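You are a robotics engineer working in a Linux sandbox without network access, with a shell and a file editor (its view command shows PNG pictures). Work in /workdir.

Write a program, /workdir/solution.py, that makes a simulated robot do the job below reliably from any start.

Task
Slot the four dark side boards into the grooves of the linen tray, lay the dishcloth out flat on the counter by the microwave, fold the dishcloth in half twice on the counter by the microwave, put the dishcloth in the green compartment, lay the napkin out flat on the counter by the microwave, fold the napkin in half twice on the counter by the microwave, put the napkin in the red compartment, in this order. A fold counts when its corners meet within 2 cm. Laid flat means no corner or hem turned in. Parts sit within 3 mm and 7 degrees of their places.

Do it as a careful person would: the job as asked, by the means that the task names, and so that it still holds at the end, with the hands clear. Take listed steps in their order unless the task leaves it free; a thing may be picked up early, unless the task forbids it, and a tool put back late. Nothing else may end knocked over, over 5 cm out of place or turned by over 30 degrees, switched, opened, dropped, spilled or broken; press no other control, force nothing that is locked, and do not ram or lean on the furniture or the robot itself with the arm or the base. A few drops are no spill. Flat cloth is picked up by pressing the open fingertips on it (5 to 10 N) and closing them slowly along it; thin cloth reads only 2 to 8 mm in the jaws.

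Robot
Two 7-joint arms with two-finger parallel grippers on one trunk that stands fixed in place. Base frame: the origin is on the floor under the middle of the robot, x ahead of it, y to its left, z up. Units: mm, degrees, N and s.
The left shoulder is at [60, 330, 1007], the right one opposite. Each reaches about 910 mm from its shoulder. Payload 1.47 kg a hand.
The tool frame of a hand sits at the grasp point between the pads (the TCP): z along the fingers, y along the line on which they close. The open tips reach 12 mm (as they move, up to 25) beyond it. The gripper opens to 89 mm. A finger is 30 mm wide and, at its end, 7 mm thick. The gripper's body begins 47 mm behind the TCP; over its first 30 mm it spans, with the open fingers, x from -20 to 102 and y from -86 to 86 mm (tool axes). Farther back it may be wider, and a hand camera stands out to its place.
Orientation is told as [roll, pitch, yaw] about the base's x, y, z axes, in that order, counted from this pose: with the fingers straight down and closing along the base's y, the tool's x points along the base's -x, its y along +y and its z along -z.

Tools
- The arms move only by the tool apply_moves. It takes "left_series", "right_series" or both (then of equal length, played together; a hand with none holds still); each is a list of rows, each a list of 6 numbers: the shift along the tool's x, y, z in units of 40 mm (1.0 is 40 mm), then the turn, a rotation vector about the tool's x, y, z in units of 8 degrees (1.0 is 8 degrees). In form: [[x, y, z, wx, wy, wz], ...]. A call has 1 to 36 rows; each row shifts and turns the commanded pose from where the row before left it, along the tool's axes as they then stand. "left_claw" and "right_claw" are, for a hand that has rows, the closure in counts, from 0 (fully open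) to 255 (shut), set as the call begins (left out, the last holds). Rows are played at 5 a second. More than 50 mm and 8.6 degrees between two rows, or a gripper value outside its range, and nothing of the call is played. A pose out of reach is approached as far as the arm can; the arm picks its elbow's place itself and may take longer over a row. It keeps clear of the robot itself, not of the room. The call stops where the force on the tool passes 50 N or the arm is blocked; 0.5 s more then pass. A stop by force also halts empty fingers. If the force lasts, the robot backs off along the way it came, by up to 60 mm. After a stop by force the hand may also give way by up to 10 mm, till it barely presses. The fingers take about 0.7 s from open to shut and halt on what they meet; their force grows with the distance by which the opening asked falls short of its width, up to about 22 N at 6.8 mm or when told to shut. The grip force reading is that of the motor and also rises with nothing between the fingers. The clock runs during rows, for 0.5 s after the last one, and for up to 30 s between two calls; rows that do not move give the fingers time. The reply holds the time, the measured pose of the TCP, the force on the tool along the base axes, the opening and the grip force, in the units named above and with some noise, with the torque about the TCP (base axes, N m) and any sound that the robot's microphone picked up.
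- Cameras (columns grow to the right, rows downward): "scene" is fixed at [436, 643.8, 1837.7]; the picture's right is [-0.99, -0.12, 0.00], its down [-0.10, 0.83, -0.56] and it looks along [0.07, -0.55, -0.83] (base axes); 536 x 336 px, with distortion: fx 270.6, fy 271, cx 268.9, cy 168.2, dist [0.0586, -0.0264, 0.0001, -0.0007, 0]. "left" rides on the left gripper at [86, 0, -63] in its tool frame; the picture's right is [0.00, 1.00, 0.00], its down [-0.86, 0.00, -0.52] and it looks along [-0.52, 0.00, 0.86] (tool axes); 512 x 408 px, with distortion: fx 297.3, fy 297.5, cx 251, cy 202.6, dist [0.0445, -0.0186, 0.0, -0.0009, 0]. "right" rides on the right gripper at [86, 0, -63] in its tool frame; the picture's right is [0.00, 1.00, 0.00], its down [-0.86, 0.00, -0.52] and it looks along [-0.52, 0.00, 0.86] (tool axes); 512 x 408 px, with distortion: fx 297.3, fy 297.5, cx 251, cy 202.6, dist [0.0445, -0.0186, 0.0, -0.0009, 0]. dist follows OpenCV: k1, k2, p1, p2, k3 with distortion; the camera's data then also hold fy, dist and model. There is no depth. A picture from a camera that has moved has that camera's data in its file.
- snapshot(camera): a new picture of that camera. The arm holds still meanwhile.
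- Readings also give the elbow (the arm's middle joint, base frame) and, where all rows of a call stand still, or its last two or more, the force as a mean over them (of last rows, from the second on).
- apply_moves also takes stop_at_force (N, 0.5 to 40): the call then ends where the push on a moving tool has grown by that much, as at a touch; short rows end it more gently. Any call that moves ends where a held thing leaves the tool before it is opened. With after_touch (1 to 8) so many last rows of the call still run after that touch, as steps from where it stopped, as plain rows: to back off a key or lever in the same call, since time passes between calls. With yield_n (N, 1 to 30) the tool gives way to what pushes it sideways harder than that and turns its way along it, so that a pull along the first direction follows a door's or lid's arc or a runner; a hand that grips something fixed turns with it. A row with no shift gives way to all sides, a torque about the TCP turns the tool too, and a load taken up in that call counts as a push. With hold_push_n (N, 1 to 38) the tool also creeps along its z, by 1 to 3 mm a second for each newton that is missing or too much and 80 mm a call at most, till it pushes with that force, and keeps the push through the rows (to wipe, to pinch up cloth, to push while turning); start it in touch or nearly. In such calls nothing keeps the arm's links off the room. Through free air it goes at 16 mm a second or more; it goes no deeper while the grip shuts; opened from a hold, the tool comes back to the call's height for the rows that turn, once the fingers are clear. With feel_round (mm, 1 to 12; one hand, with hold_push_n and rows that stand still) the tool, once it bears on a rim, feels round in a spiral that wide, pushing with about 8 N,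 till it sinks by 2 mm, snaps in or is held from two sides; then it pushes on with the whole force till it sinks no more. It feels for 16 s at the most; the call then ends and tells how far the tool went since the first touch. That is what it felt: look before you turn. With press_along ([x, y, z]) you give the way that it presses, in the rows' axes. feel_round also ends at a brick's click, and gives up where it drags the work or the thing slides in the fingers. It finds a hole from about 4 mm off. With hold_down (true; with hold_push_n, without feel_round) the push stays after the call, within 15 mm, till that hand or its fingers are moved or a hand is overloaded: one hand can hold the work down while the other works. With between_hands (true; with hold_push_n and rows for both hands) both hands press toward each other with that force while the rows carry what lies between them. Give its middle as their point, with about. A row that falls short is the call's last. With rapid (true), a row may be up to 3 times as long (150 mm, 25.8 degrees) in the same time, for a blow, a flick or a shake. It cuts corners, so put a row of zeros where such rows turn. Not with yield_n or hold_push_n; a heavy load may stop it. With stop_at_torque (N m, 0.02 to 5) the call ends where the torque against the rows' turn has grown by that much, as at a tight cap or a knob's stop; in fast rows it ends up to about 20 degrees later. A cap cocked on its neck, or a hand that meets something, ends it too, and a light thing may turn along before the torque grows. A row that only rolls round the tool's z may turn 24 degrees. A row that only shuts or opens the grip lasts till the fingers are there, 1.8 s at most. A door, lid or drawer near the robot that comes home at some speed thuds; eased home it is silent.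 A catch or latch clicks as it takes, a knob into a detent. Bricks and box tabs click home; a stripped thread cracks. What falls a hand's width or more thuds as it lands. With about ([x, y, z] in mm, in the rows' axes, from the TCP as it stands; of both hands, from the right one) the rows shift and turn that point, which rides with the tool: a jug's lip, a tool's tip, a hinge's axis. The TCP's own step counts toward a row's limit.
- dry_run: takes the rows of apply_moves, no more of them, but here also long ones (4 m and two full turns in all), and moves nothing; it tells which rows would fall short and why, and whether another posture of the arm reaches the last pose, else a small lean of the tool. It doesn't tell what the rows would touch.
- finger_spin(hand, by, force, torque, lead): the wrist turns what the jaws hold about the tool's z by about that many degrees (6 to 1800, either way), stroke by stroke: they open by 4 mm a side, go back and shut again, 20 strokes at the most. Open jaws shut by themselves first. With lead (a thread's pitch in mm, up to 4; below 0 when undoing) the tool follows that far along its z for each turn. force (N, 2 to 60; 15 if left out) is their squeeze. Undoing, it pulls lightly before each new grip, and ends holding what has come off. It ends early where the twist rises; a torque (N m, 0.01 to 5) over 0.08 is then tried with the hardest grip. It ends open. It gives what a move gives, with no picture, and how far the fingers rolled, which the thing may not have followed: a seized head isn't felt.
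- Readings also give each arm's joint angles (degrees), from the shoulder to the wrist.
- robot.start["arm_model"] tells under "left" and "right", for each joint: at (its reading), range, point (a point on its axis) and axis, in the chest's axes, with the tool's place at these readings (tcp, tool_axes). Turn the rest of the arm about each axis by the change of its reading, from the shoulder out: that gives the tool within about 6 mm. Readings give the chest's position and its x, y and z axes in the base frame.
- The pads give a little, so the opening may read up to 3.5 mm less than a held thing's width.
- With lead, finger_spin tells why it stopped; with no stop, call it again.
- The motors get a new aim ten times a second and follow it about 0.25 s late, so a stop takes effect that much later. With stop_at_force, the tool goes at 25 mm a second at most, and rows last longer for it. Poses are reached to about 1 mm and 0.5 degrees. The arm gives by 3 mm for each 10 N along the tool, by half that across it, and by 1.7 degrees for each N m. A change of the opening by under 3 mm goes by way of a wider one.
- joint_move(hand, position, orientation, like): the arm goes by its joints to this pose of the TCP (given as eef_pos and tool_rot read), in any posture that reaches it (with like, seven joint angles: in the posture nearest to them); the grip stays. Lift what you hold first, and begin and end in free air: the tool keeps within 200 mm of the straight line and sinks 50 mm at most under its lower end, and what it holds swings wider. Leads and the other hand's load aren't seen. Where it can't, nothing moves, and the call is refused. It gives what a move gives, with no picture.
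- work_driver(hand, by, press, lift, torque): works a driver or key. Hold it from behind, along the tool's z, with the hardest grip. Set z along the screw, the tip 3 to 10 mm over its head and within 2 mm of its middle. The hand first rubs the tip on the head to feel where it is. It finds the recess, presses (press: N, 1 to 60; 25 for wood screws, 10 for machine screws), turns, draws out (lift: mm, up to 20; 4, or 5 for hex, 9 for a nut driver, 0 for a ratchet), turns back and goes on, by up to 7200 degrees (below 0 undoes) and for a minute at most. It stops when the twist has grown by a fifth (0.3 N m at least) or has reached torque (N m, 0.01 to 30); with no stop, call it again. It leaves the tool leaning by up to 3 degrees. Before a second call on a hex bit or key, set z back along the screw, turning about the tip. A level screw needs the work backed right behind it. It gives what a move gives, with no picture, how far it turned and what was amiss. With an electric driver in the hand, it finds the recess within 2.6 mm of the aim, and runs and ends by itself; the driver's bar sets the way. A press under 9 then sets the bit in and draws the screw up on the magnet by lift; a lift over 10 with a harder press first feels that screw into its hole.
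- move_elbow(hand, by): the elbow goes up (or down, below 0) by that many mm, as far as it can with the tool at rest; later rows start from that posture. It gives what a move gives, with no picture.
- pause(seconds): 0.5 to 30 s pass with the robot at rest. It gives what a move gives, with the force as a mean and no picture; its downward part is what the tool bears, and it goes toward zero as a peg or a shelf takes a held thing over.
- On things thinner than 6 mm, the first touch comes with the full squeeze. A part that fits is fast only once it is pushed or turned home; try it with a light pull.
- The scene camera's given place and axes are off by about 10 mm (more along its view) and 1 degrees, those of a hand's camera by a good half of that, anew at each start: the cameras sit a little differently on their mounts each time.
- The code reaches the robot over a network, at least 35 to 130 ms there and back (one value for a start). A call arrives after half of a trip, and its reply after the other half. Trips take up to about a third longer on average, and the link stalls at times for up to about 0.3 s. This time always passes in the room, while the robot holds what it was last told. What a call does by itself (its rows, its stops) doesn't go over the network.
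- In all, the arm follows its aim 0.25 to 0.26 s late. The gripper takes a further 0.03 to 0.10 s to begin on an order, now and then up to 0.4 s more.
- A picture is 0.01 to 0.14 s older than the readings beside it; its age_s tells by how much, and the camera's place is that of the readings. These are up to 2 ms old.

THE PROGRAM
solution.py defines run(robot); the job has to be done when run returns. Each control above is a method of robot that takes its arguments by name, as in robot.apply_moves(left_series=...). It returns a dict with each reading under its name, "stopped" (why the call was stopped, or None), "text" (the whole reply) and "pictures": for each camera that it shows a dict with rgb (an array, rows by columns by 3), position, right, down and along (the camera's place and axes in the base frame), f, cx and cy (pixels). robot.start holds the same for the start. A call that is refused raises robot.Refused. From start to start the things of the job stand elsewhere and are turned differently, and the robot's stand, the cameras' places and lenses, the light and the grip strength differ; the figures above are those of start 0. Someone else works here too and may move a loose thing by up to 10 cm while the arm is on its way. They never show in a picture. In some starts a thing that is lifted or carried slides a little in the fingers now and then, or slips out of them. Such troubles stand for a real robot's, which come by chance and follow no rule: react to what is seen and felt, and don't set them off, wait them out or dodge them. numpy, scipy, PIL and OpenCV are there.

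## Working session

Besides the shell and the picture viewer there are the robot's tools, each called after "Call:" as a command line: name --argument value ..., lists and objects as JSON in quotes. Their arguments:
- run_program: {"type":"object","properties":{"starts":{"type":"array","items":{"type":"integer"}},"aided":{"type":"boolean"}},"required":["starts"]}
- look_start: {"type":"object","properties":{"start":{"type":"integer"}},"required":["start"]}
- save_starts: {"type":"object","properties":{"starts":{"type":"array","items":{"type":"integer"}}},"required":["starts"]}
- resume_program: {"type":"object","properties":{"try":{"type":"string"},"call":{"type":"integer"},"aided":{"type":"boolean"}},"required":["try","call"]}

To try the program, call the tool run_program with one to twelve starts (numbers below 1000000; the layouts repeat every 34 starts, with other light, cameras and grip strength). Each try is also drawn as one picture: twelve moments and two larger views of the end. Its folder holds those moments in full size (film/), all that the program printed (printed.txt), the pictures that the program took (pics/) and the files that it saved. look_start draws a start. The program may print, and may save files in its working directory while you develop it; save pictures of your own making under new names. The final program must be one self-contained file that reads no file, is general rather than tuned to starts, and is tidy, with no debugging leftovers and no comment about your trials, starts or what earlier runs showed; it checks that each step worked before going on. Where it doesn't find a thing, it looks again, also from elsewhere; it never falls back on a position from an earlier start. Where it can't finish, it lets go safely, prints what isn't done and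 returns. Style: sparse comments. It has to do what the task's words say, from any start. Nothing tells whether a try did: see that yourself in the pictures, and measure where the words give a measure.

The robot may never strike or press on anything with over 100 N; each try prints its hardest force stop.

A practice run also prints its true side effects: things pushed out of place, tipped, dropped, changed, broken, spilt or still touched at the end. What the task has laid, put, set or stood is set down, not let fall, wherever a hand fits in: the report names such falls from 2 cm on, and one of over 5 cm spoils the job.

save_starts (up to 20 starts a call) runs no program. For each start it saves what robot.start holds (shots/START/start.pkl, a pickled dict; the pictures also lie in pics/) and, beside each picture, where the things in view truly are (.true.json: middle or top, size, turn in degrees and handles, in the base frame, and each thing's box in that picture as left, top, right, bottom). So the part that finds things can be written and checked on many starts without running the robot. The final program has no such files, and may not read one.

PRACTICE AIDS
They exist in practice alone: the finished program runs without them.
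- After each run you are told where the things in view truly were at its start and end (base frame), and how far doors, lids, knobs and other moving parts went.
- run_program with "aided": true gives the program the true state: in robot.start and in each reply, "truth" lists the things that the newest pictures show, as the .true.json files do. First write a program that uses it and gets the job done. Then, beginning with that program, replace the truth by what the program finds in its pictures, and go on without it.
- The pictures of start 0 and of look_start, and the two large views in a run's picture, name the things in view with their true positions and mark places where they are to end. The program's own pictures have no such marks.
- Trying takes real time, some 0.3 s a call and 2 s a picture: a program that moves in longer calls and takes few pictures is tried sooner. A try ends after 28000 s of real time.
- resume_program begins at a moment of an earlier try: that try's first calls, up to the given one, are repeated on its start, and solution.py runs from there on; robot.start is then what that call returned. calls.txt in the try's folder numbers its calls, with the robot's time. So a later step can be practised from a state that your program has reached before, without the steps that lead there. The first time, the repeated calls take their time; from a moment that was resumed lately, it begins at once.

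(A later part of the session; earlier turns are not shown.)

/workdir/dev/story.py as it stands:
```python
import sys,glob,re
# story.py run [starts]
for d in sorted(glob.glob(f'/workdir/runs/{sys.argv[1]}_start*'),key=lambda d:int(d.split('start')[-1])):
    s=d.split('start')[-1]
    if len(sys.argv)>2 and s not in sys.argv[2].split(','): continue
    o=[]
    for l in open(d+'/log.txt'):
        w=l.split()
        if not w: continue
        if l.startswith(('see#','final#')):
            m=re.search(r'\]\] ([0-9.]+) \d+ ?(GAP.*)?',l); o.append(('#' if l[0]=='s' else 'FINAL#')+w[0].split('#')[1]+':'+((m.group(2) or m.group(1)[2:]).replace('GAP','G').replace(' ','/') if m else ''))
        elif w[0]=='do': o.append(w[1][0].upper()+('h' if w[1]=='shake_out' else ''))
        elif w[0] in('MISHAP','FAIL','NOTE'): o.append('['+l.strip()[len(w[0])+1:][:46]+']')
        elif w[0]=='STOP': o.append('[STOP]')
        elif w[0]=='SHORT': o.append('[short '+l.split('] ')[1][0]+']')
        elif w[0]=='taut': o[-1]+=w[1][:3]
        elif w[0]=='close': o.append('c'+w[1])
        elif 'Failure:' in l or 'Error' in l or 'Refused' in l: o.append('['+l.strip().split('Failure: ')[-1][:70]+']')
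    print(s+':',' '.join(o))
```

Call:
run_program --starts '[2,7,15,22,26,34,35,37,39,48,56,67]' --aided true

```text
start 2: the program ran to its end; ended at 339 s after 208 calls; force stops 0; side effects: none; picture: runs/053_start2/film.png
truly, at the start (base frame, mm): side board middle [497.0, -388.0, 942.0], turned 5.0 degrees; side board middle [500.0, -422.0, 942.0], turned 5.0 degrees; side board middle [503.0, -456.0, 942.0], turned 5.0 degrees; side board middle [505.0, -490.0, 942.0], turned 5.0 degrees; dishcloth middle [631.0, 150.0, 929.0], its own corners [[591.0, 243.0, 929.0], [699.0, 179.0, 911.0], [693.0, 146.0, 920.0], [516.0, 171.0, 911.0]], 26% lying open; counter by the microwave top [630.0, 250.0, 910.0], turned -90.0 degrees; green compartment top [502.0, -242.0, 926.0], turned -90.0 degrees; napkin middle [775.0, 393.0, 933.0], its own corners [[786.0, 369.0, 911.0], [751.0, 288.0, 913.0], [796.0, 324.0, 911.0], [776.0, 477.0, 911.0]], 20% lying open; red compartment top [502.0, -48.0, 926.0], turned -90.0 degrees; linen tray middle [505.0, -145.0, 933.0], turned -90.0 degrees; slotted rack middle [501.0, -439.0, 918.0], turned -85.0 degrees
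truly, at the end (base frame, mm): side board middle [497.0, -388.0, 942.0], turned 5.0 degrees; side board middle [500.0, -422.0, 942.0], turned 5.0 degrees; side board middle [503.0, -456.0, 942.0], turned 5.0 degrees; side board middle [505.0, -490.0, 942.0], turned 5.0 degrees; dishcloth middle [509.0, -242.0, 955.0], its own corners [[500.0, -204.0, 927.0], [552.0, -254.0, 927.0], [561.0, -240.0, 987.0], [475.0, -181.0, 927.0]], 18% lying open; counter by the microwave top [630.0, 250.0, 910.0], turned -90.0 degrees; green compartment top [502.0, -242.0, 926.0], turned -90.0 degrees; napkin middle [456.0, 271.0, 918.0], its own corners [[422.0, 424.0, 911.0], [409.0, 412.0, 914.0], [402.0, 135.0, 911.0], [427.0, 140.0, 916.0]], 30% lying open; red compartment top [502.0, -48.0, 926.0], turned -90.0 degrees; slotted rack middle [501.0, -439.0, 918.0], turned -85.0 degrees; cheddar strip middle [457.0, -572.0, 920.0], turned -2.0 degrees; cheddar strip middle [553.0, -572.0, 920.0], turned 2.0 degrees; linen tray middle [505.0, -145.0, 933.0], turned -90.0 degrees; ham strip middle [457.0, -644.0, 921.0], turned -2.0 degrees; ham strip middle [553.0, -644.0, 921.0], turned 2.0 degrees; bread slice middle [712.0, -269.0, 928.0]
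truly, parts that move: left cabinet drawer slides from 0 (shut) to 475 (open) mm: 0 at the start, 0 to 0 on the way, 0 at the end; microwave power dial turns from 0 (shut) to 180 (open) degrees: 180 at the start, 180 to 180 on the way, 180 at the end; middle cabinet drawer slides from 0 (shut) to 475 (open) mm: 0 at the start, 0 to 0 on the way, 0 at the end; microwave door turns from 0 (shut) to 100 (open) degrees: 0 at the start, 0 to 0 on the way, 0 at the end; microwave timer dial turns from 0 (shut) to 300 (open) degrees: 0 at the start, 0 to 0 on the way, 0 at the end

start 7: the program ran to its end; ended at 283 s after 177 calls; force stops 0; side effects: none; picture: runs/053_start7/film.png
truly, at the start (base frame, mm): side board middle [539.0, -344.0, 942.0], turned -2.0 degrees; side board middle [538.0, -378.0, 942.0], turned -2.0 degrees; side board middle [537.0, -412.0, 942.0], turned -2.0 degrees; side board middle [536.0, -446.0, 942.0], turned -2.0 degrees; dishcloth middle [681.0, 200.0, 929.0], its own corners [[641.0, 293.0, 929.0], [749.0, 229.0, 911.0], [743.0, 196.0, 920.0], [566.0, 221.0, 911.0]], 26% lying open; counter by the microwave top [680.0, 300.0, 910.0], turned -90.0 degrees; green compartment top [552.0, -192.0, 926.0], turned -90.0 degrees; napkin middle [825.0, 443.0, 933.0], its own corners [[836.0, 419.0, 911.0], [801.0, 338.0, 913.0], [846.0, 374.0, 911.0], [826.0, 527.0, 911.0]], 20% lying open; red compartment top [552.0, 2.0, 926.0], turned -90.0 degrees; linen tray middle [555.0, -95.0, 933.0], turned -90.0 degrees; slotted rack middle [538.0, -395.0, 918.0], turned -92.0 degrees
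truly, at the end (base frame, mm): side board middle [539.0, -344.0, 942.0], turned -2.0 degrees; side board middle [538.0, -378.0, 942.0], turned -2.0 degrees; side board middle [537.0, -412.0, 942.0], turned -2.0 degrees; side board middle [536.0, -446.0, 942.0], turned -2.0 degrees; dishcloth middle [574.0, -185.0, 950.0], its own corners [[589.0, -102.0, 928.0], [612.0, -194.0, 927.0], [627.0, -194.0, 980.0], [544.0, -138.0, 927.0]], 19% lying open; counter by the microwave top [680.0, 300.0, 910.0], turned -90.0 degrees; green compartment top [552.0, -192.0, 926.0], turned -90.0 degrees; napkin middle [551.0, 3.0, 930.0], its own corners [[540.0, 76.0, 932.0], [488.0, 61.0, 929.0], [476.0, 69.0, 928.0], [476.0, 67.0, 927.0]], 26% lying open; red compartment top [552.0, 2.0, 926.0], turned -90.0 degrees; slotted rack middle [538.0, -395.0, 918.0], turned -92.0 degrees; cheddar strip middle [507.0, -522.0, 920.0], turned -2.0 degrees; cheddar strip middle [603.0, -522.0, 920.0], turned 2.0 degrees; ham strip middle [507.0, -594.0, 921.0], turned -2.0 degrees; ham strip middle [603.0, -594.0, 921.0], turned 2.0 degrees; microwave power dial middle [940.0, 116.0, 1105.0], turned to 180.0 degrees (shut 0.0, open 180.0); filling tray middle [555.0, -630.0, 914.0], turned -90.0 degrees
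truly, parts that move: left cabinet drawer slides from 0 (shut) to 475 (open) mm: 0 at the start, 0 to 0 on the way, 0 at the end; microwave timer dial turns from 0 (shut) to 300 (open) degrees: 0 at the start, 0 to 0 on the way, 0 at the end; microwave power dial turns from 0 (shut) to 180 (open) degrees: 180 at the start, 180 to 180 on the way, 180 at the end; middle cabinet drawer slides from 0 (shut) to 475 (open) mm: 0 at the start, 0 to 0 on the way, 0 at the end; microwave door turns from 0 (shut) to 100 (open) degrees: 0 at the start, 0 to 0 on the way, 0 at the end

start 15: the program ran to its end; ended at 249 s after 147 calls; force stops 0; side effects: none; picture: runs/053_start15/film.png
truly, at the start (base frame, mm): side board middle [441.0, -349.0, 942.0], turned -3.0 degrees; side board middle [439.0, -383.0, 942.0], turned -3.0 degrees; side board middle [437.0, -417.0, 942.0], turned -3.0 degrees; side board middle [435.0, -451.0, 942.0], turned -3.0 degrees; dishcloth middle [581.0, 200.0, 929.0], its own corners [[541.0, 293.0, 929.0], [649.0, 229.0, 911.0], [643.0, 196.0, 920.0], [466.0, 221.0, 911.0]], 26% lying open; counter by the microwave top [580.0, 300.0, 910.0], turned -90.0 degrees; green compartment top [452.0, -192.0, 926.0], turned -90.0 degrees; napkin middle [725.0, 443.0, 933.0], its own corners [[736.0, 419.0, 911.0], [701.0, 338.0, 913.0], [746.0, 374.0, 911.0], [726.0, 527.0, 911.0]], 20% lying open; red compartment top [452.0, 2.0, 926.0], turned -90.0 degrees; linen tray middle [455.0, -95.0, 933.0], turned -90.0 degrees; slotted rack middle [438.0, -400.0, 918.0], turned -93.0 degrees; bread slice middle [662.0, -219.0, 928.0]; bread slice middle [660.0, -63.0, 928.0]; plastic board middle [720.0, -140.0, 915.0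], turned -90.0 degrees
truly, at the end (base frame, mm): side board middle [441.0, -349.0, 942.0], turned -3.0 degrees; side board middle [439.0, -383.0, 942.0], turned -3.0 degrees; side board middle [437.0, -417.0, 942.0], turned -3.0 degrees; side board middle [435.0, -451.0, 942.0], turned -3.0 degrees; dishcloth middle [472.0, -187.0, 951.0], its own corners [[508.0, -129.0, 946.0], [531.0, -165.0, 927.0], [529.0, -203.0, 981.0], [408.0, -136.0, 927.0]], 19% lying open; counter by the microwave top [580.0, 300.0, 910.0], turned -90.0 degrees; green compartment top [452.0, -192.0, 926.0], turned -90.0 degrees; napkin middle [444.0, 6.0, 931.0], its own corners [[383.0, 79.0, 931.0], [384.0, 73.0, 930.0], [377.0, 75.0, 928.0], [376.0, 75.0, 927.0]], 24% lying open; red compartment top [452.0, 2.0, 926.0], turned -90.0 degrees; slotted rack middle [438.0, -400.0, 918.0], turned -93.0 degrees; cheddar strip middle [503.0, -522.0, 920.0], turned 2.0 degrees; cheddar strip middle [407.0, -522.0, 920.0], turned -2.0 degrees; ham strip middle [503.0, -594.0, 921.0], turned 2.0 degrees; microwave power dial middle [840.0, 116.0, 1105.0], turned to 180.0 degrees (shut 0.0, open 180.0); ham strip middle [407.0, -594.0, 921.0], turned -2.0 degrees; filling tray middle [455.0, -630.0, 914.0], turned -90.0 degrees
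truly, parts that move: left cabinet drawer slides from 0 (shut) to 475 (open) mm: 0 at the start, 0 to 0 on the way, 0 at the end; microwave timer dial turns from 0 (shut) to 300 (open) degrees: 0 at the start, 0 to 0 on the way, 0 at the end; microwave power dial turns from 0 (shut) to 180 (open) degrees: 180 at the start, 180 to 180 on the way, 180 at the end; middle cabinet drawer slides from 0 (shut) to 475 (open) mm: 0 at the start, 0 to 0 on the way, 0 at the end; microwave door turns from 0 (shut) to 100 (open) degrees: 0 at the start, 0 to 0 on the way, 0 at the end

start 22: the program ran to its end; ended at 302 s after 182 calls; force stops 0; side effects: none; picture: runs/053_start22/film.png
truly, at the start (base frame, mm): side board middle [503.0, -395.0, 942.0], turned -1.0 degrees; side board middle [502.0, -429.0, 942.0], turned -1.0 degrees; side board middle [501.0, -463.0, 942.0], turned -1.0 degrees; side board middle [500.0, -497.0, 942.0], turned -1.0 degrees; dishcloth middle [631.0, 150.0, 929.0], its own corners [[591.0, 243.0, 929.0], [699.0, 179.0, 911.0], [693.0, 146.0, 920.0], [516.0, 171.0, 911.0]], 26% lying open; counter by the microwave top [630.0, 250.0, 910.0], turned -90.0 degrees; green compartment top [502.0, -242.0, 926.0], turned -90.0 degrees; napkin middle [775.0, 393.0, 933.0], its own corners [[786.0, 369.0, 911.0], [751.0, 288.0, 913.0], [796.0, 324.0, 911.0], [776.0, 477.0, 911.0]], 20% lying open; red compartment top [502.0, -48.0, 926.0], turned -90.0 degrees; linen tray middle [505.0, -145.0, 933.0], turned -90.0 degrees; slotted rack middle [501.0, -446.0, 918.0], turned -91.0 degrees; bread slice middle [712.0, -269.0, 928.0]; cheddar strip middle [457.0, -572.0, 920.0], turned -2.0 degrees; bread slice middle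 [710.0, -113.0, 928.0]; cheddar strip middle [553.0, -572.0, 920.0], turned 2.0 degrees; middle cabinet drawer middle [592.0, -365.0, 778.0], slid to 0.0 (shut 0.0, open 475.0)
truly, at the end (base frame, mm): side board middle [503.0, -395.0, 942.0], turned -1.0 degrees; side board middle [502.0, -429.0, 942.0], turned -1.0 degrees; side board middle [501.0, -463.0, 942.0], turned -1.0 degrees; side board middle [500.0, -497.0, 942.0], turned -1.0 degrees; dishcloth middle [531.0, -237.0, 950.0], its own corners [[532.0, -177.0, 927.0], [584.0, -254.0, 927.0], [593.0, -246.0, 961.0], [496.0, -199.0, 927.0]], 18% lying open; counter by the microwave top [630.0, 250.0, 910.0], turned -90.0 degrees; green compartment top [502.0, -242.0, 926.0], turned -90.0 degrees; napkin middle [495.0, -48.0, 929.0], its own corners [[430.0, 19.0, 933.0], [419.0, 15.0, 936.0], [415.0, 19.0, 930.0], [434.0, 20.0, 933.0]], 27% lying open; red compartment top [502.0, -48.0, 926.0], turned -90.0 degrees; slotted rack middle [501.0, -446.0, 918.0], turned -91.0 degrees; cheddar strip middle [457.0, -572.0, 920.0], turned -2.0 degrees; cheddar strip middle [553.0, -572.0, 920.0], turned 2.0 degrees; microwave power dial middle [890.0, 66.0, 1105.0], turned to 180.0 degrees (shut 0.0, open 180.0); linen tray middle [505.0, -145.0, 933.0], turned -90.0 degrees; ham strip middle [457.0, -644.0, 921.0], turned -2.0 degrees; bread slice middle [712.0, -269.0, 928.0]
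truly, parts that move: middle cabinet drawer slides from 0 (shut) to 475 (open) mm: 0 at the start, 0 to 0 on the way, 0 at the end; microwave timer dial turns from 0 (shut) to 300 (open) degrees: 0 at the start, 0 to 0 on the way, 0 at the end; microwave power dial turns from 0 (shut) to 180 (open) degrees: 180 at the start, 180 to 180 on the way, 180 at the end; microwave door turns from 0 (shut) to 100 (open) degrees: 0 at the start, 0 to 0 on the way, 0 at the end; left cabinet drawer slides from 0 (shut) to 475 (open) mm: 0 at the start, 0 to 0 on the way, 0 at the end

start 26: the program ran to its end; ended at 323 s after 210 calls; force stops 0; side effects: none; picture: runs/053_start26/film.png
truly, at the start (base frame, mm): side board middle [509.0, -403.0, 942.0], turned 0.0 degrees; side board middle [509.0, -437.0, 942.0], turned 0.0 degrees; side board middle [509.0, -471.0, 942.0], turned 0.0 degrees; side board middle [509.0, -505.0, 942.0], turned 0.0 degrees; dishcloth middle [631.0, 150.0, 929.0], its own corners [[591.0, 243.0, 929.0], [698.0, 179.0, 911.0], [693.0, 146.0, 920.0], [516.0, 171.0, 911.0]], 26% lying open; counter by the microwave top [630.0, 250.0, 910.0], turned -90.0 degrees; green compartment top [502.0, -242.0, 926.0], turned -90.0 degrees; napkin middle [775.0, 393.0, 933.0], its own corners [[786.0, 369.0, 911.0], [751.0, 288.0, 913.0], [796.0, 324.0, 911.0], [776.0, 477.0, 911.0]], 20% lying open; red compartment top [502.0, -48.0, 926.0], turned -90.0 degrees; linen tray middle [505.0, -145.0, 933.0], turned -90.0 degrees; slotted rack middle [509.0, -454.0, 918.0], turned -90.0 degrees
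truly, at the end (base frame, mm): side board middle [509.0, -403.0, 942.0], turned 0.0 degrees; side board middle [509.0, -437.0, 942.0], turned 0.0 degrees; side board middle [509.0, -471.0, 942.0], turned 0.0 degrees; side board middle [509.0, -505.0, 942.0], turned 0.0 degrees; dishcloth middle [514.0, -239.0, 954.0], its own corners [[525.0, -160.0, 928.0], [547.0, -244.0, 927.0], [569.0, -244.0, 989.0], [454.0, -175.0, 927.0]], 20% lying open; counter by the microwave top [630.0, 250.0, 910.0], turned -90.0 degrees; green compartment top [502.0, -242.0, 926.0], turned -90.0 degrees; napkin middle [492.0, -47.0, 931.0], its own corners [[423.0, 19.0, 941.0], [441.0, 6.0, 938.0], [412.0, 18.0, 930.0], [427.0, 20.0, 942.0]], 26% lying open; red compartment top [502.0, -48.0, 926.0], turned -90.0 degrees; slotted rack middle [509.0, -454.0, 918.0], turned -90.0 degrees; cheddar strip middle [457.0, -572.0, 920.0], turned -2.0 degrees; cheddar strip middle [553.0, -572.0, 920.0], turned 2.0 degrees; microwave power dial middle [890.0, 66.0, 1105.0], turned to 180.0 degrees (shut 0.0, open 180.0); linen tray middle [505.0, -145.0, 933.0], turned -90.0 degrees; ham strip middle [457.0, -644.0, 921.0], turned -2.0 degrees; bread slice middle [712.0, -269.0, 928.0]
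truly, parts that move: left cabinet drawer slides from 0 (shut) to 475 (open) mm: 0 at the start, 0 to 0 on the way, 0 at the end; microwave timer dial turns from 0 (shut) to 300 (open) degrees: 0 at the start, 0 to 0 on the way, 0 at the end; microwave power dial turns from 0 (shut) to 180 (open) degrees: 180 at the start, 180 to 180 on the way, 180 at the end; middle cabinet drawer slides from 0 (shut) to 475 (open) mm: 0 at the start, 0 to 0 on the way, 0 at the end; microwave door turns from 0 (shut) to 100 (open) degrees: 0 at the start, 0 to 0 on the way, 0 at the end

start 34: the program ran to its end; ended at 298 s after 186 calls; force stops 0; side effects: none; picture: runs/053_start34/film.png
truly, at the start (base frame, mm): side board middle [509.0, -393.0, 942.0], turned -4.0 degrees; side board middle [506.0, -427.0, 942.0], turned -4.0 degrees; side board middle [504.0, -461.0, 942.0], turned -4.0 degrees; side board middle [501.0, -495.0, 942.0], turned -4.0 degrees; dishcloth middle [631.0, 150.0, 929.0], its own corners [[591.0, 243.0, 929.0], [698.0, 179.0, 911.0], [693.0, 146.0, 920.0], [516.0, 171.0, 911.0]], 26% lying open; counter by the microwave top [630.0, 250.0, 910.0], turned -90.0 degrees; green compartment top [502.0, -242.0, 926.0], turned -90.0 degrees; napkin middle [775.0, 393.0, 933.0], its own corners [[786.0, 369.0, 911.0], [751.0, 288.0, 913.0], [796.0, 324.0, 911.0], [776.0, 477.0, 911.0]], 20% lying open; red compartment top [502.0, -48.0, 926.0], turned -90.0 degrees; linen tray middle [505.0, -145.0, 933.0], turned -90.0 degrees; slotted rack middle [505.0, -444.0, 918.0], turned -94.0 degrees
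truly, at the end (base frame, mm): side board middle [509.0, -393.0, 942.0], turned -4.0 degrees; side board middle [506.0, -427.0, 942.0], turned -4.0 degrees; side board middle [504.0, -461.0, 942.0], turned -4.0 degrees; side board middle [501.0, -495.0, 942.0], turned -4.0 degrees; dishcloth middle [523.0, -245.0, 951.0], its own corners [[511.0, -204.0, 927.0], [572.0, -260.0, 927.0], [590.0, -250.0, 959.0], [478.0, -191.0, 927.0]], 20% lying open; counter by the microwave top [630.0, 250.0, 910.0], turned -90.0 degrees; green compartment top [502.0, -242.0, 926.0], turned -90.0 degrees; napkin middle [497.0, -42.0, 932.0], its own corners [[435.0, 24.0, 939.0], [436.0, 19.0, 930.0], [439.0, 23.0, 931.0], [415.0, 25.0, 933.0]], 27% lying open; red compartment top [502.0, -48.0, 926.0], turned -90.0 degrees; slotted rack middle [505.0, -444.0, 918.0], turned -94.0 degrees; cheddar strip middle [457.0, -572.0, 920.0], turned -2.0 degrees; cheddar strip middle [553.0, -572.0, 920.0], turned 2.0 degrees; microwave power dial middle [890.0, 66.0, 1105.0], turned to 180.0 degrees (shut 0.0, open 180.0); linen tray middle [505.0, -145.0, 933.0], turned -90.0 degrees; ham strip middle [457.0, -644.0, 921.0], turned -2.0 degrees; ham strip middle [553.0, -644.0, 921.0], turned 2.0 degrees
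truly, parts that move: left cabinet drawer slides from 0 (shut) to 475 (open) mm: 0 at the start, 0 to 0 on the way, 0 at the end; microwave timer dial turns from 0 (shut) to 300 (open) degrees: 0 at the start, 0 to 0 on the way, 0 at the end; microwave power dial turns from 0 (shut) to 180 (open) degrees: 180 at the start, 180 to 180 on the way, 180 at the end; middle cabinet drawer slides from 0 (shut) to 475 (open) mm: 0 at the start, 0 to 0 on the way, 0 at the end; microwave door turns from 0 (shut) to 100 (open) degrees: 0 at the start, 0 to 0 on the way, 0 at the end

start 35: the program ran to its end; ended at 264 s after 150 calls; force stops 0; side effects: none; picture: runs/053_start35/film.png
truly, at the start (base frame, mm): side board middle [502.0, -380.0, 942.0], turned -3.0 degrees; side board middle [500.0, -414.0, 942.0], turned -3.0 degrees; side board middle [498.0, -448.0, 942.0], turned -3.0 degrees; side board middle [496.0, -482.0, 942.0], turned -3.0 degrees; dishcloth middle [631.0, 150.0, 929.0], its own corners [[591.0, 243.0, 929.0], [699.0, 179.0, 911.0], [693.0, 146.0, 920.0], [516.0, 171.0, 911.0]], 26% lying open; counter by the microwave top [630.0, 250.0, 910.0], turned -90.0 degrees; green compartment top [502.0, -242.0, 926.0], turned -90.0 degrees; napkin middle [775.0, 393.0, 933.0], its own corners [[786.0, 369.0, 911.0], [751.0, 288.0, 913.0], [796.0, 324.0, 911.0], [776.0, 477.0, 911.0]], 20% lying open; red compartment top [502.0, -48.0, 926.0], turned -90.0 degrees; ham strip middle [457.0, -644.0, 921.0], turned -2.0 degrees; cheddar strip middle [457.0, -572.0, 920.0], turned -2.0 degrees; tomato slice middle [457.0, -716.0, 921.0], turned -2.0 degrees; filling tray middle [505.0, -680.0, 914.0], turned -90.0 degrees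; mozzarella slice middle [457.0, -788.0, 921.0], turned -2.0 degrees; ham strip middle [553.0, -644.0, 921.0], turned 2.0 degrees; cheddar strip middle [553.0, -572.0, 920.0], turned 2.0 degrees
truly, at the end (base frame, mm): side board middle [502.0, -380.0, 942.0], turned -3.0 degrees; side board middle [500.0, -414.0, 942.0], turned -3.0 degrees; side board middle [498.0, -448.0, 942.0], turned -3.0 degrees; side board middle [496.0, -482.0, 942.0], turned -3.0 degrees; dishcloth middle [521.0, -237.0, 952.0], its own corners [[509.0, -212.0, 927.0], [546.0, -215.0, 927.0], [572.0, -230.0, 985.0], [435.0, -179.0, 927.0]], 19% lying open; counter by the microwave top [630.0, 250.0, 910.0], turned -90.0 degrees; green compartment top [502.0, -242.0, 926.0], turned -90.0 degrees; napkin middle [506.0, -28.0, 936.0], its own corners [[433.0, 18.0, 931.0], [431.0, 16.0, 930.0], [433.0, 15.0, 927.0], [433.0, 11.0, 928.0]], 23% lying open; red compartment top [502.0, -48.0, 926.0], turned -90.0 degrees; slotted rack middle [499.0, -431.0, 918.0], turned -93.0 degrees; cheddar strip middle [457.0, -572.0, 920.0], turned -2.0 degrees; cheddar strip middle [553.0, -572.0, 920.0], turned 2.0 degrees; microwave power dial middle [890.0, 66.0, 1105.0], turned to 180.0 degrees (shut 0.0, open 180.0); linen tray middle [505.0, -145.0, 933.0], turned -90.0 degrees; ham strip middle [457.0, -644.0, 921.0], turned -2.0 degrees; bread slice middle [712.0, -269.0, 928.0]
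truly, parts that move: microwave power dial turns from 0 (shut) to 180 (open) degrees: 180 at the start, 180 to 180 on the way, 180 at the end; middle cabinet drawer slides from 0 (shut) to 475 (open) mm: 0 at the start, 0 to 0 on the way, 0 at the end; microwave door turns from 0 (shut) to 100 (open) degrees: 0 at the start, 0 to 0 on the way, 0 at the end; microwave timer dial turns from 0 (shut) to 300 (open) degrees: 0 at the start, 0 to 0 on the way, 0 at the end; left cabinet drawer slides from 0 (shut) to 475 (open) mm: 0 at the start, 0 to 0 on the way, 0 at the end

start 37: the program ran to its end; ended at 350 s after 217 calls; force stops 0; side effects: none; picture: runs/053_start37/film.png
truly, at the start (base frame, mm): side board middle [530.0, -336.0, 942.0], turned 5.0 degrees; side board middle [533.0, -370.0, 942.0], turned 5.0 degrees; side board middle [536.0, -404.0, 942.0], turned 5.0 degrees; side board middle [539.0, -438.0, 942.0], turned 5.0 degrees; dishcloth middle [681.0, 200.0, 929.0], its own corners [[641.0, 293.0, 929.0], [749.0, 229.0, 911.0], [743.0, 196.0, 920.0], [566.0, 221.0, 911.0]], 26% lying open; counter by the microwave top [680.0, 300.0, 910.0], turned -90.0 degrees; green compartment top [552.0, -192.0, 926.0], turned -90.0 degrees; napkin middle [825.0, 443.0, 933.0], its own corners [[836.0, 419.0, 911.0], [801.0, 338.0, 913.0], [846.0, 374.0, 911.0], [826.0, 527.0, 911.0]], 20% lying open; red compartment top [552.0, 2.0, 926.0], turned -90.0 degrees; linen tray middle [555.0, -95.0, 933.0], turned -90.0 degrees; slotted rack middle [535.0, -387.0, 918.0], turned -85.0 degrees
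truly, at the end (base frame, mm): side board middle [530.0, -336.0, 942.0], turned 5.0 degrees; side board middle [533.0, -370.0, 942.0], turned 5.0 degrees; side board middle [536.0, -404.0, 942.0], turned 5.0 degrees; side board middle [539.0, -438.0, 942.0], turned 5.0 degrees; dishcloth middle [568.0, -189.0, 950.0], its own corners [[549.0, -166.0, 927.0], [613.0, -155.0, 929.0], [622.0, -224.0, 986.0], [489.0, -120.0, 927.0]], 21% lying open; counter by the microwave top [680.0, 300.0, 910.0], turned -90.0 degrees; green compartment top [552.0, -192.0, 926.0], turned -90.0 degrees; napkin middle [544.0, 1.0, 929.0], its own corners [[471.0, 64.0, 927.0], [479.0, 67.0, 937.0], [471.0, 66.0, 934.0], [472.0, 68.0, 927.0]], 27% lying open; red compartment top [552.0, 2.0, 926.0], turned -90.0 degrees; slotted rack middle [535.0, -387.0, 918.0], turned -85.0 degrees; linen tray middle [555.0, -95.0, 933.0], turned -90.0 degrees; cheddar strip middle [507.0, -522.0, 920.0], turned -2.0 degrees; cheddar strip middle [603.0, -522.0, 920.0], turned 2.0 degrees; ham strip middle [507.0, -594.0, 921.0], turned -2.0 degrees; bread slice middle [760.0, -63.0, 928.0]; ham strip middle [603.0, -594.0, 921.0], turned 2.0 degrees
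truly, parts that move: left cabinet drawer slides from 0 (shut) to 475 (open) mm: 0 at the start, 0 to 0 on the way, 0 at the end; microwave power dial turns from 0 (shut) to 180 (open) degrees: 180 at the start, 180 to 180 on the way, 180 at the end; middle cabinet drawer slides from 0 (shut) to 475 (open) mm: 0 at the start, 0 to 0 on the way, 0 at the end; microwave door turns from 0 (shut) to 100 (open) degrees: 0 at the start, 0 to 0 on the way, 0 at the end; microwave timer dial turns from 0 (shut) to 300 (open) degrees: 0 at the start, 0 to 0 on the way, 0 at the end

start 39: the program ran to its end; ended at 269 s after 168 calls; force stops 0; side effects: none; picture: runs/053_start39/film.png
truly, at the start (base frame, mm): side board middle [451.0, -331.0, 942.0], turned 4.0 degrees; side board middle [454.0, -365.0, 942.0], turned 4.0 degrees; side board middle [456.0, -399.0, 942.0], turned 4.0 degrees; side board middle [458.0, -433.0, 942.0], turned 4.0 degrees; dishcloth middle [581.0, 200.0, 929.0], its own corners [[541.0, 293.0, 929.0], [649.0, 229.0, 911.0], [643.0, 196.0, 920.0], [466.0, 221.0, 911.0]], 26% lying open; counter by the microwave top [580.0, 300.0, 910.0], turned -90.0 degrees; green compartment top [452.0, -192.0, 926.0], turned -90.0 degrees; napkin middle [725.0, 443.0, 933.0], its own corners [[736.0, 419.0, 911.0], [701.0, 338.0, 913.0], [746.0, 374.0, 911.0], [726.0, 527.0, 911.0]], 20% lying open; red compartment top [452.0, 2.0, 926.0], turned -90.0 degrees; linen tray middle [455.0, -95.0, 933.0], turned -90.0 degrees; slotted rack middle [455.0, -382.0, 918.0], turned -86.0 degrees
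truly, at the end (base frame, mm): side board middle [451.0, -331.0, 942.0], turned 4.0 degrees; side board middle [454.0, -365.0, 942.0], turned 4.0 degrees; side board middle [456.0, -399.0, 942.0], turned 4.0 degrees; side board middle [458.0, -433.0, 942.0], turned 4.0 degrees; dishcloth middle [473.0, -177.0, 948.0], its own corners [[471.0, -99.0, 927.0], [524.0, -195.0, 927.0], [534.0, -181.0, 962.0], [412.0, -131.0, 927.0]], 19% lying open; counter by the microwave top [580.0, 300.0, 910.0], turned -90.0 degrees; green compartment top [452.0, -192.0, 926.0], turned -90.0 degrees; napkin middle [450.0, 5.0, 929.0], its own corners [[376.0, 73.0, 927.0], [383.0, 67.0, 944.0], [381.0, 69.0, 934.0], [371.0, 63.0, 927.0]], 26% lying open; red compartment top [452.0, 2.0, 926.0], turned -90.0 degrees; slotted rack middle [455.0, -382.0, 918.0], turned -86.0 degrees; cheddar strip middle [503.0, -522.0, 920.0], turned 2.0 degrees; cheddar strip middle [407.0, -522.0, 920.0], turned -2.0 degrees; microwave power dial middle [840.0, 116.0, 1105.0], turned to 180.0 degrees (shut 0.0, open 180.0); ham strip middle [503.0, -594.0, 921.0], turned 2.0 degrees; ham strip middle [407.0, -594.0, 921.0], turned -2.0 degrees; filling tray middle [455.0, -630.0, 914.0], turned -90.0 degrees
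truly, parts that move: left cabinet drawer slides from 0 (shut) to 475 (open) mm: 0 at the start, 0 to 0 on the way, 0 at the end; microwave timer dial turns from 0 (shut) to 300 (open) degrees: 0 at the start, 0 to 0 on the way, 0 at the end; microwave power dial turns from 0 (shut) to 180 (open) degrees: 180 at the start, 180 to 180 on the way, 180 at the end; middle cabinet drawer slides from 0 (shut) to 475 (open) mm: 0 at the start, 0 to 0 on the way, 0 at the end; microwave door turns from 0 (shut) to 100 (open) degrees: 0 at the start, 0 to 0 on the way, 0 at the end

start 48: the program ran to its end; ended at 242 s after 149 calls; force stops 0; side effects: none; picture: runs/053_start48/film.png
truly, at the start (base frame, mm): side board middle [454.0, -439.0, 942.0], turned 5.0 degrees; side board middle [457.0, -473.0, 942.0], turned 5.0 degrees; side board middle [460.0, -507.0, 942.0], turned 5.0 degrees; side board middle [463.0, -540.0, 942.0], turned 5.0 degrees; dishcloth middle [581.0, 100.0, 929.0], its own corners [[541.0, 193.0, 929.0], [648.0, 129.0, 911.0], [643.0, 96.0, 920.0], [466.0, 121.0, 911.0]], 26% lying open; counter by the microwave top [580.0, 200.0, 910.0], turned -90.0 degrees; green compartment top [452.0, -292.0, 926.0], turned -90.0 degrees; napkin middle [725.0, 343.0, 933.0], its own corners [[736.0, 319.0, 911.0], [701.0, 238.0, 913.0], [746.0, 274.0, 911.0], [726.0, 427.0, 911.0]], 20% lying open; red compartment top [452.0, -98.0, 926.0], turned -90.0 degrees; linen tray middle [455.0, -195.0, 933.0], turned -90.0 degrees; slotted rack middle [458.0, -490.0, 918.0], turned -85.0 degrees; left cabinet drawer middle [542.0, 155.0, 778.0], slid to 0.0 (shut 0.0, open 475.0); bread slice middle [660.0, -163.0, 928.0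]
truly, at the end (base frame, mm): side board middle [454.0, -439.0, 942.0], turned 5.0 degrees; side board middle [457.0, -473.0, 942.0], turned 5.0 degrees; side board middle [460.0, -507.0, 942.0], turned 5.0 degrees; side board middle [463.0, -540.0, 942.0], turned 5.0 degrees; dishcloth middle [481.0, -293.0, 955.0], its own corners [[484.0, -237.0, 927.0], [519.0, -295.0, 927.0], [536.0, -300.0, 986.0], [427.0, -232.0, 927.0]], 18% lying open; counter by the microwave top [580.0, 200.0, 910.0], turned -90.0 degrees; green compartment top [452.0, -292.0, 926.0], turned -90.0 degrees; napkin middle [456.0, -86.0, 936.0], its own corners [[381.0, -28.0, 932.0], [381.0, -30.0, 927.0], [390.0, -33.0, 927.0], [390.0, -36.0, 927.0]], 24% lying open; red compartment top [452.0, -98.0, 926.0], turned -90.0 degrees; slotted rack middle [458.0, -490.0, 918.0], turned -85.0 degrees; linen tray middle [455.0, -195.0, 933.0], turned -90.0 degrees; bread slice middle [662.0, -319.0, 928.0]; microwave power dial middle [840.0, 16.0, 1105.0], turned to 180.0 degrees (shut 0.0, open 180.0); cheddar strip middle [503.0, -622.0, 920.0], turned 2.0 degrees; cheddar strip middle [407.0, -622.0, 920.0], turned -2.0 degrees; high heat spatula middle [750.0, -505.0, 926.0], turned 177.0 degrees
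truly, parts that move: left cabinet drawer slides from 0 (shut) to 475 (open) mm: 0 at the start, 0 to 0 on the way, 0 at the end; microwave timer dial turns from 0 (shut) to 300 (open) degrees: 0 at the start, 0 to 0 on the way, 0 at the end; microwave power dial turns from 0 (shut) to 180 (open) degrees: 180 at the start, 180 to 180 on the way, 180 at the end; middle cabinet drawer slides from 0 (shut) to 475 (open) mm: 0 at the start, 0 to 0 on the way, 0 at the end; microwave door turns from 0 (shut) to 100 (open) degrees: 0 at the start, 0 to 0 on the way, 0 at the end

start 56: the program ran to its end; ended at 257 s after 159 calls; force stops 0; side effects: none; picture: runs/053_start56/film.png
truly, at the start (base frame, mm): side board middle [503.0, -395.0, 942.0], turned -1.0 degrees; side board middle [502.0, -429.0, 942.0], turned -1.0 degrees; side board middle [501.0, -463.0, 942.0], turned -1.0 degrees; side board middle [500.0, -497.0, 942.0], turned -1.0 degrees; dishcloth middle [631.0, 150.0, 929.0], its own corners [[591.0, 243.0, 929.0], [699.0, 179.0, 911.0], [693.0, 146.0, 920.0], [516.0, 171.0, 911.0]], 26% lying open; counter by the microwave top [630.0, 250.0, 910.0], turned -90.0 degrees; green compartment top [502.0, -242.0, 926.0], turned -90.0 degrees; napkin middle [775.0, 393.0, 933.0], its own corners [[786.0, 369.0, 911.0], [751.0, 288.0, 913.0], [796.0, 324.0, 911.0], [776.0, 477.0, 911.0]], 20% lying open; red compartment top [502.0, -48.0, 926.0], turned -90.0 degrees; linen tray middle [505.0, -145.0, 933.0], turned -90.0 degrees; slotted rack middle [501.0, -446.0, 918.0], turned -91.0 degrees
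truly, at the end (base frame, mm): side board middle [503.0, -395.0, 942.0], turned -1.0 degrees; side board middle [502.0, -429.0, 942.0], turned -1.0 degrees; side board middle [501.0, -463.0, 942.0], turned -1.0 degrees; side board middle [500.0, -497.0, 942.0], turned -1.0 degrees; dishcloth middle [527.0, -240.0, 948.0], its own corners [[518.0, -217.0, 927.0], [589.0, -228.0, 927.0], [584.0, -271.0, 970.0], [458.0, -181.0, 927.0]], 19% lying open; counter by the microwave top [630.0, 250.0, 910.0], turned -90.0 degrees; green compartment top [502.0, -242.0, 926.0], turned -90.0 degrees; napkin middle [496.0, -47.0, 929.0], its own corners [[427.0, 22.0, 929.0], [426.0, 21.0, 928.0], [419.0, 17.0, 927.0], [417.0, 15.0, 927.0]], 26% lying open; red compartment top [502.0, -48.0, 926.0], turned -90.0 degrees; slotted rack middle [501.0, -446.0, 918.0], turned -91.0 degrees; cheddar strip middle [457.0, -572.0, 920.0], turned -2.0 degrees; cheddar strip middle [553.0, -572.0, 920.0], turned 2.0 degrees; microwave power dial middle [890.0, 66.0, 1105.0], turned to 180.0 degrees (shut 0.0, open 180.0); linen tray middle [505.0, -145.0, 933.0], turned -90.0 degrees; ham strip middle [457.0, -644.0, 921.0], turned -2.0 degrees; ham strip middle [553.0, -644.0, 921.0], turned 2.0 degrees
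truly, parts that move: left cabinet drawer slides from 0 (shut) to 475 (open) mm: 0 at the start, 0 to 0 on the way, 0 at the end; microwave timer dial turns from 0 (shut) to 300 (open) degrees: 0 at the start, 0 to 0 on the way, 0 at the end; microwave power dial turns from 0 (shut) to 180 (open) degrees: 180 at the start, 180 to 180 on the way, 180 at the end; middle cabinet drawer slides from 0 (shut) to 475 (open) mm: 0 at the start, 0 to 0 on the way, 0 at the end; microwave door turns from 0 (shut) to 100 (open) degrees: 0 at the start, 0 to 0 on the way, 0 at the end

start 67: the program ran to its end; ended at 242 s after 151 calls; force stops 0; side effects: none; picture: runs/053_start67/film.png
truly, at the start (base frame, mm): side board middle [516.0, -280.0, 942.0], turned 2.0 degrees; side board middle [517.0, -314.0, 942.0], turned 2.0 degrees; side board middle [518.0, -348.0, 942.0], turned 2.0 degrees; side board middle [520.0, -382.0, 942.0], turned 2.0 degrees; dishcloth middle [631.0, 250.0, 929.0], its own corners [[591.0, 343.0, 929.0], [699.0, 279.0, 911.0], [693.0, 246.0, 920.0], [516.0, 271.0, 911.0]], 26% lying open; counter by the microwave top [630.0, 350.0, 910.0], turned -90.0 degrees; green compartment top [502.0, -142.0, 926.0], turned -90.0 degrees; napkin middle [775.0, 493.0, 933.0], its own corners [[786.0, 469.0, 911.0], [751.0, 388.0, 913.0], [796.0, 424.0, 911.0], [776.0, 577.0, 911.0]], 20% lying open; red compartment top [502.0, 52.0, 926.0], turned -90.0 degrees; linen tray middle [505.0, -45.0, 933.0], turned -90.0 degrees; slotted rack middle [518.0, -331.0, 918.0], turned -88.0 degrees; bread slice middle [712.0, -169.0, 928.0]; bread slice middle [710.0, -13.0, 928.0]; cheddar strip middle [457.0, -472.0, 920.0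], turned -2.0 degrees
truly, at the end (base frame, mm): side board middle [516.0, -280.0, 942.0], turned 2.0 degrees; side board middle [517.0, -314.0, 942.0], turned 2.0 degrees; side board middle [518.0, -348.0, 942.0], turned 2.0 degrees; side board middle [520.0, -382.0, 942.0], turned 2.0 degrees; dishcloth middle [513.0, -133.0, 950.0], its own corners [[502.0, -52.0, 927.0], [511.0, -124.0, 927.0], [579.0, -142.0, 961.0], [438.0, -76.0, 927.0]], 20% lying open; counter by the microwave top [630.0, 350.0, 910.0], turned -90.0 degrees; green compartment top [502.0, -142.0, 926.0], turned -90.0 degrees; napkin middle [506.0, 61.0, 934.0], its own corners [[433.0, 120.0, 930.0], [429.0, 114.0, 927.0], [436.0, 110.0, 928.0], [434.0, 111.0, 927.0]], 24% lying open; red compartment top [502.0, 52.0, 926.0], turned -90.0 degrees; cheddar strip middle [457.0, -472.0, 920.0], turned -2.0 degrees; slotted rack middle [518.0, -331.0, 918.0], turned -88.0 degrees; cheddar strip middle [553.0, -472.0, 920.0], turned 2.0 degrees; ham strip middle [457.0, -544.0, 921.0], turned -2.0 degrees; ham strip middle [553.0, -544.0, 921.0], turned 2.0 degrees; filling tray middle [505.0, -580.0, 914.0], turned -90.0 degrees; tomato slice middle [457.0, -616.0, 921.0], turned -2.0 degrees
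truly, parts that move: left cabinet drawer slides from 0 (shut) to 475 (open) mm: 0 at the start, 0 to 0 on the way, 0 at the end; middle cabinet drawer slides from 0 (shut) to 475 (open) mm: 0 at the start, 0 to 0 on the way, 0 at the end; microwave door turns from 0 (shut) to 100 (open) degrees: 0 at the start, 0 to 0 on the way, 0 at the end; microwave timer dial turns from 0 (shut) to 300 (open) degrees: 0 at the start, 0 to 0 on the way, 0 at the end; microwave power dial turns from 0 (shut) to 180 (open) degrees: 180 at the start, 180 to 180 on the way, 180 at the end
```

```bash
cd /workdir; python3 dev/story.py 053; python3 dev/fs.py 053
```

```text
2: #1:26 #2:20 D #3:28 S289 #4:94 I I #5:97 #6:G2/6/13 #7:G2/2/13 [0] #9:G4/10 #10:G4/13 #11:G4/20 [1463] [a layer was missed] #12:G4/15 [untidy 0.91] #13:G4/15 Sh #14:G4/59 D #15:29 D #16:G2/5/15 D #17:G2/15/23 D [time]
7: #1:26 #2:20 D [the cloth slipped out] #3:20 D #4:30 S D #5:34 S294 #6:91 I I #7:97 #8:G2/14/18 #9:G2/8/16 [0] #11:G4/18 #12:G4/19 [0] [in 0.92 79] FINAL#13:G4/64 [it was not found]
15: #1:26 #2:20 D #3:28 S287 #4:92 I I #5:96 #6:G2/7/15 #7:G2/2/11 [0] #9:G4/14 #10:G4/16 [0] [in 0.95 79] FINAL#11:G4/9 [it was not found]
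22: #1:26 #2:20 D #3:28 S270 #4:89 I I #5:95 S307 #6:97 I I #7:00 #8:G2/7/8 #9:G2/5/8 [0] #11:G4/7 #12:G4/13 [0] [in 0.93 89] FINAL#13:G4/19 [it was not found]
26: #1:26 #2:20 D #3:28 S290 #4:91 I I #5:94 S293 #6:94 I I I #7:98 I #8:97 I #9:99 #10:G2/10/28 #11:G2/9/25 [0] #13:G4/23 #14:G4/22 [0] [in 0.94 89] FINAL#15:G4/32 [it was not found]
34: #1:26 #2:20 D #3:28 S204 #4:77 S297 #5:97 I I #6:97 I #7:98 I #8:98 #9:G2/8/14 #10:G2/7/13 [0] #12:G4/13 #13:G4/14 [0] [in 0.95 90] FINAL#14:G4/24 [it was not found]
35: #1:26 #2:20 D [short l] #3:27 S307 #4:97 I I #5:98 #6:G2/7/9 #7:G2/2/2 [0] #9:G4/7 #10:G4/11 #11:G4/11 [0] [in 0.87 88] FINAL#12:G4/7 [it was not found]
37: #1:26 #2:20 D [the pinch came up empty] #3:21 D [the pinch came up empty] #4:22 S D [the pinch came up empty] #5:22 D #6:44 S231 #7:54 D #8:60 S306 #9:95 I I #10:96 #11:G2/6/10 #12:G2/4/12 [0] #14:G4/10 #15:G4/18 [0] [in 0.95 81] FINAL#16:G4/13 [time]
39: #1:26 #2:20 D #3:27 D #4:38 S303 #5:95 I I I #6:98 #7:G2/8/10 #8:G2/6/12 [0] #10:G4/17 #11:G4/20 [0] [in 0.94 79] FINAL#12:G4/21 [it was not found]
48: #1:26 #2:20 D #3:28 S292 #4:94 I I #5:98 #6:G2/6/20 #7:G2/3/19 [0] #9:G4/14 #10:G4/13 [10] [in 0.87 77] FINAL#11:G4/13 [it was not found]
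56: #1:26 #2:20 D #3:28 S289 #4:95 I I #5:97 I #6:98 #7:G2/5/14 #8:G2/3/11 [0] #10:G4/8 #11:G4/12 [0] [in 0.95 83] FINAL#12:G4/12 [it was not found]
67: #1:26 #2:20 D #3:28 S266 #4:93 I I #5:96 #6:G2/5/14 #7:G2/3/13 [0] #9:G4/12 #10:G4/12 #11:G4/11 [0] [in 0.88 74] FINAL#12:G4/10 [it was not found]
N P z1,1,1,1 53/35#5 L286 far 278,6 -2,-1,1 near -18,14,-2 1,2,1 h18/21 w[1.9,2.2] || G4/7 -2,-5,0 -2,2,3 -3,0,1 h23/21 w[3.1,2.8] F G4/7
N P z1,1,6,1 53/26#9 L283 far 259,-9 21,14,1 near -18,17,-1 9,2,1 h18/20 w[2.7,2.3] || G4/23 -17,13,0 -13,15,4 -18,14,6 h21/20 w[4.4,3.2] F G4/32
N P z1,1,9,1 53/22#7 L282 far 273,13 1,5,1 near -23,19,-5 8,0,2 h22/21 w[4.3,2.0] || G4/7 -3,3,-5 2,3,1 -4,3,2 h20/23 w[3.5,3.1] F G4/19
N P z1,10,1,1 53/67#5 L283 far 273,-48 3,2,0 near -11,-36,-13 -7,0,12 h17/19 w[1.7,4.0] || G4/12 -3,0,-1 -9,7,4 -11,3,-1 h19/25 w[4.3,2.5] F G4/10
N P z1,11,1,1 53/7#7 L285 far 283,-40 -8,-2,1 near -6,-30,-10 -7,8,12 h14/19 w[2.9,3.3] || G4/18 5,-3,0 -4,3,15 2,-7,1 h19/25 w[3.6,4.3] F G4/64
N P z1,13,1,1 53/48#5 L282 far 277,56 0,3,0 near -5,61,-14 -11,6,15 h17/18 w[2.6,11.2] || G4/14 -2,-3,0 -13,1,3 -14,2,-1 h19/20 w[7.3,11.1] F G4/13
N P z1,7,1,1 53/15#5 L282 far 274,-43 2,2,0 near -15,-44,-7 -2,9,6 h16/18 w[4.4,2.9] || G4/14 -1,-1,-1 3,5,12 5,-4,3 h21/20 w[3.2,3.1] F G4/9
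N P z1,7,1,1 53/2#5 L284 far 277,9 1,2,0 near -11,20,-12 -5,2,12 h14/18 w[1.6,2.5] || G4/10 -2,-3,0 3,6,3 2,4,0 h17/17 w[3.8,2.7]
N P z1,7,1,1 53/34#8 L282 far 272,8 -7,-1,-1 near -14,8,-1 0,5,13 h15/21 w[2.2,2.3] || G4/13 3,-1,-1 -3,0,11 -4,-5,-1 h19/22 w[2.8,3.1] F G4/24
N P z1,8,1,1 53/56#6 L284 far 278,8 -3,1,1 near -11,14,-12 -6,2,10 h15/18 w[2.0,2.1] || G4/8 1,-3,-1 5,4,2 6,2,0 h17/21 w[3.6,2.8] F G4/12
N P z11,1,1,1 53/39#6 L284 far 273,-38 -1,6,0 near -16,-36,0 -3,-4,11 h20/20 w[1.8,2.0] || G4/17 6,11,0 0,4,15 4,7,5 h23/21 w[4.0,3.3] F G4/21
N P z5,1,1,3 53/37#10 L279 far 271,-35 4,-2,2 near -20,-29,-5 8,2,9 h18/22 w[2.9,2.0] || G4/10 -2,-5,0 3,-1,8 -6,-3,4 h24/21 w[4.6,12.0] F G4/13
```

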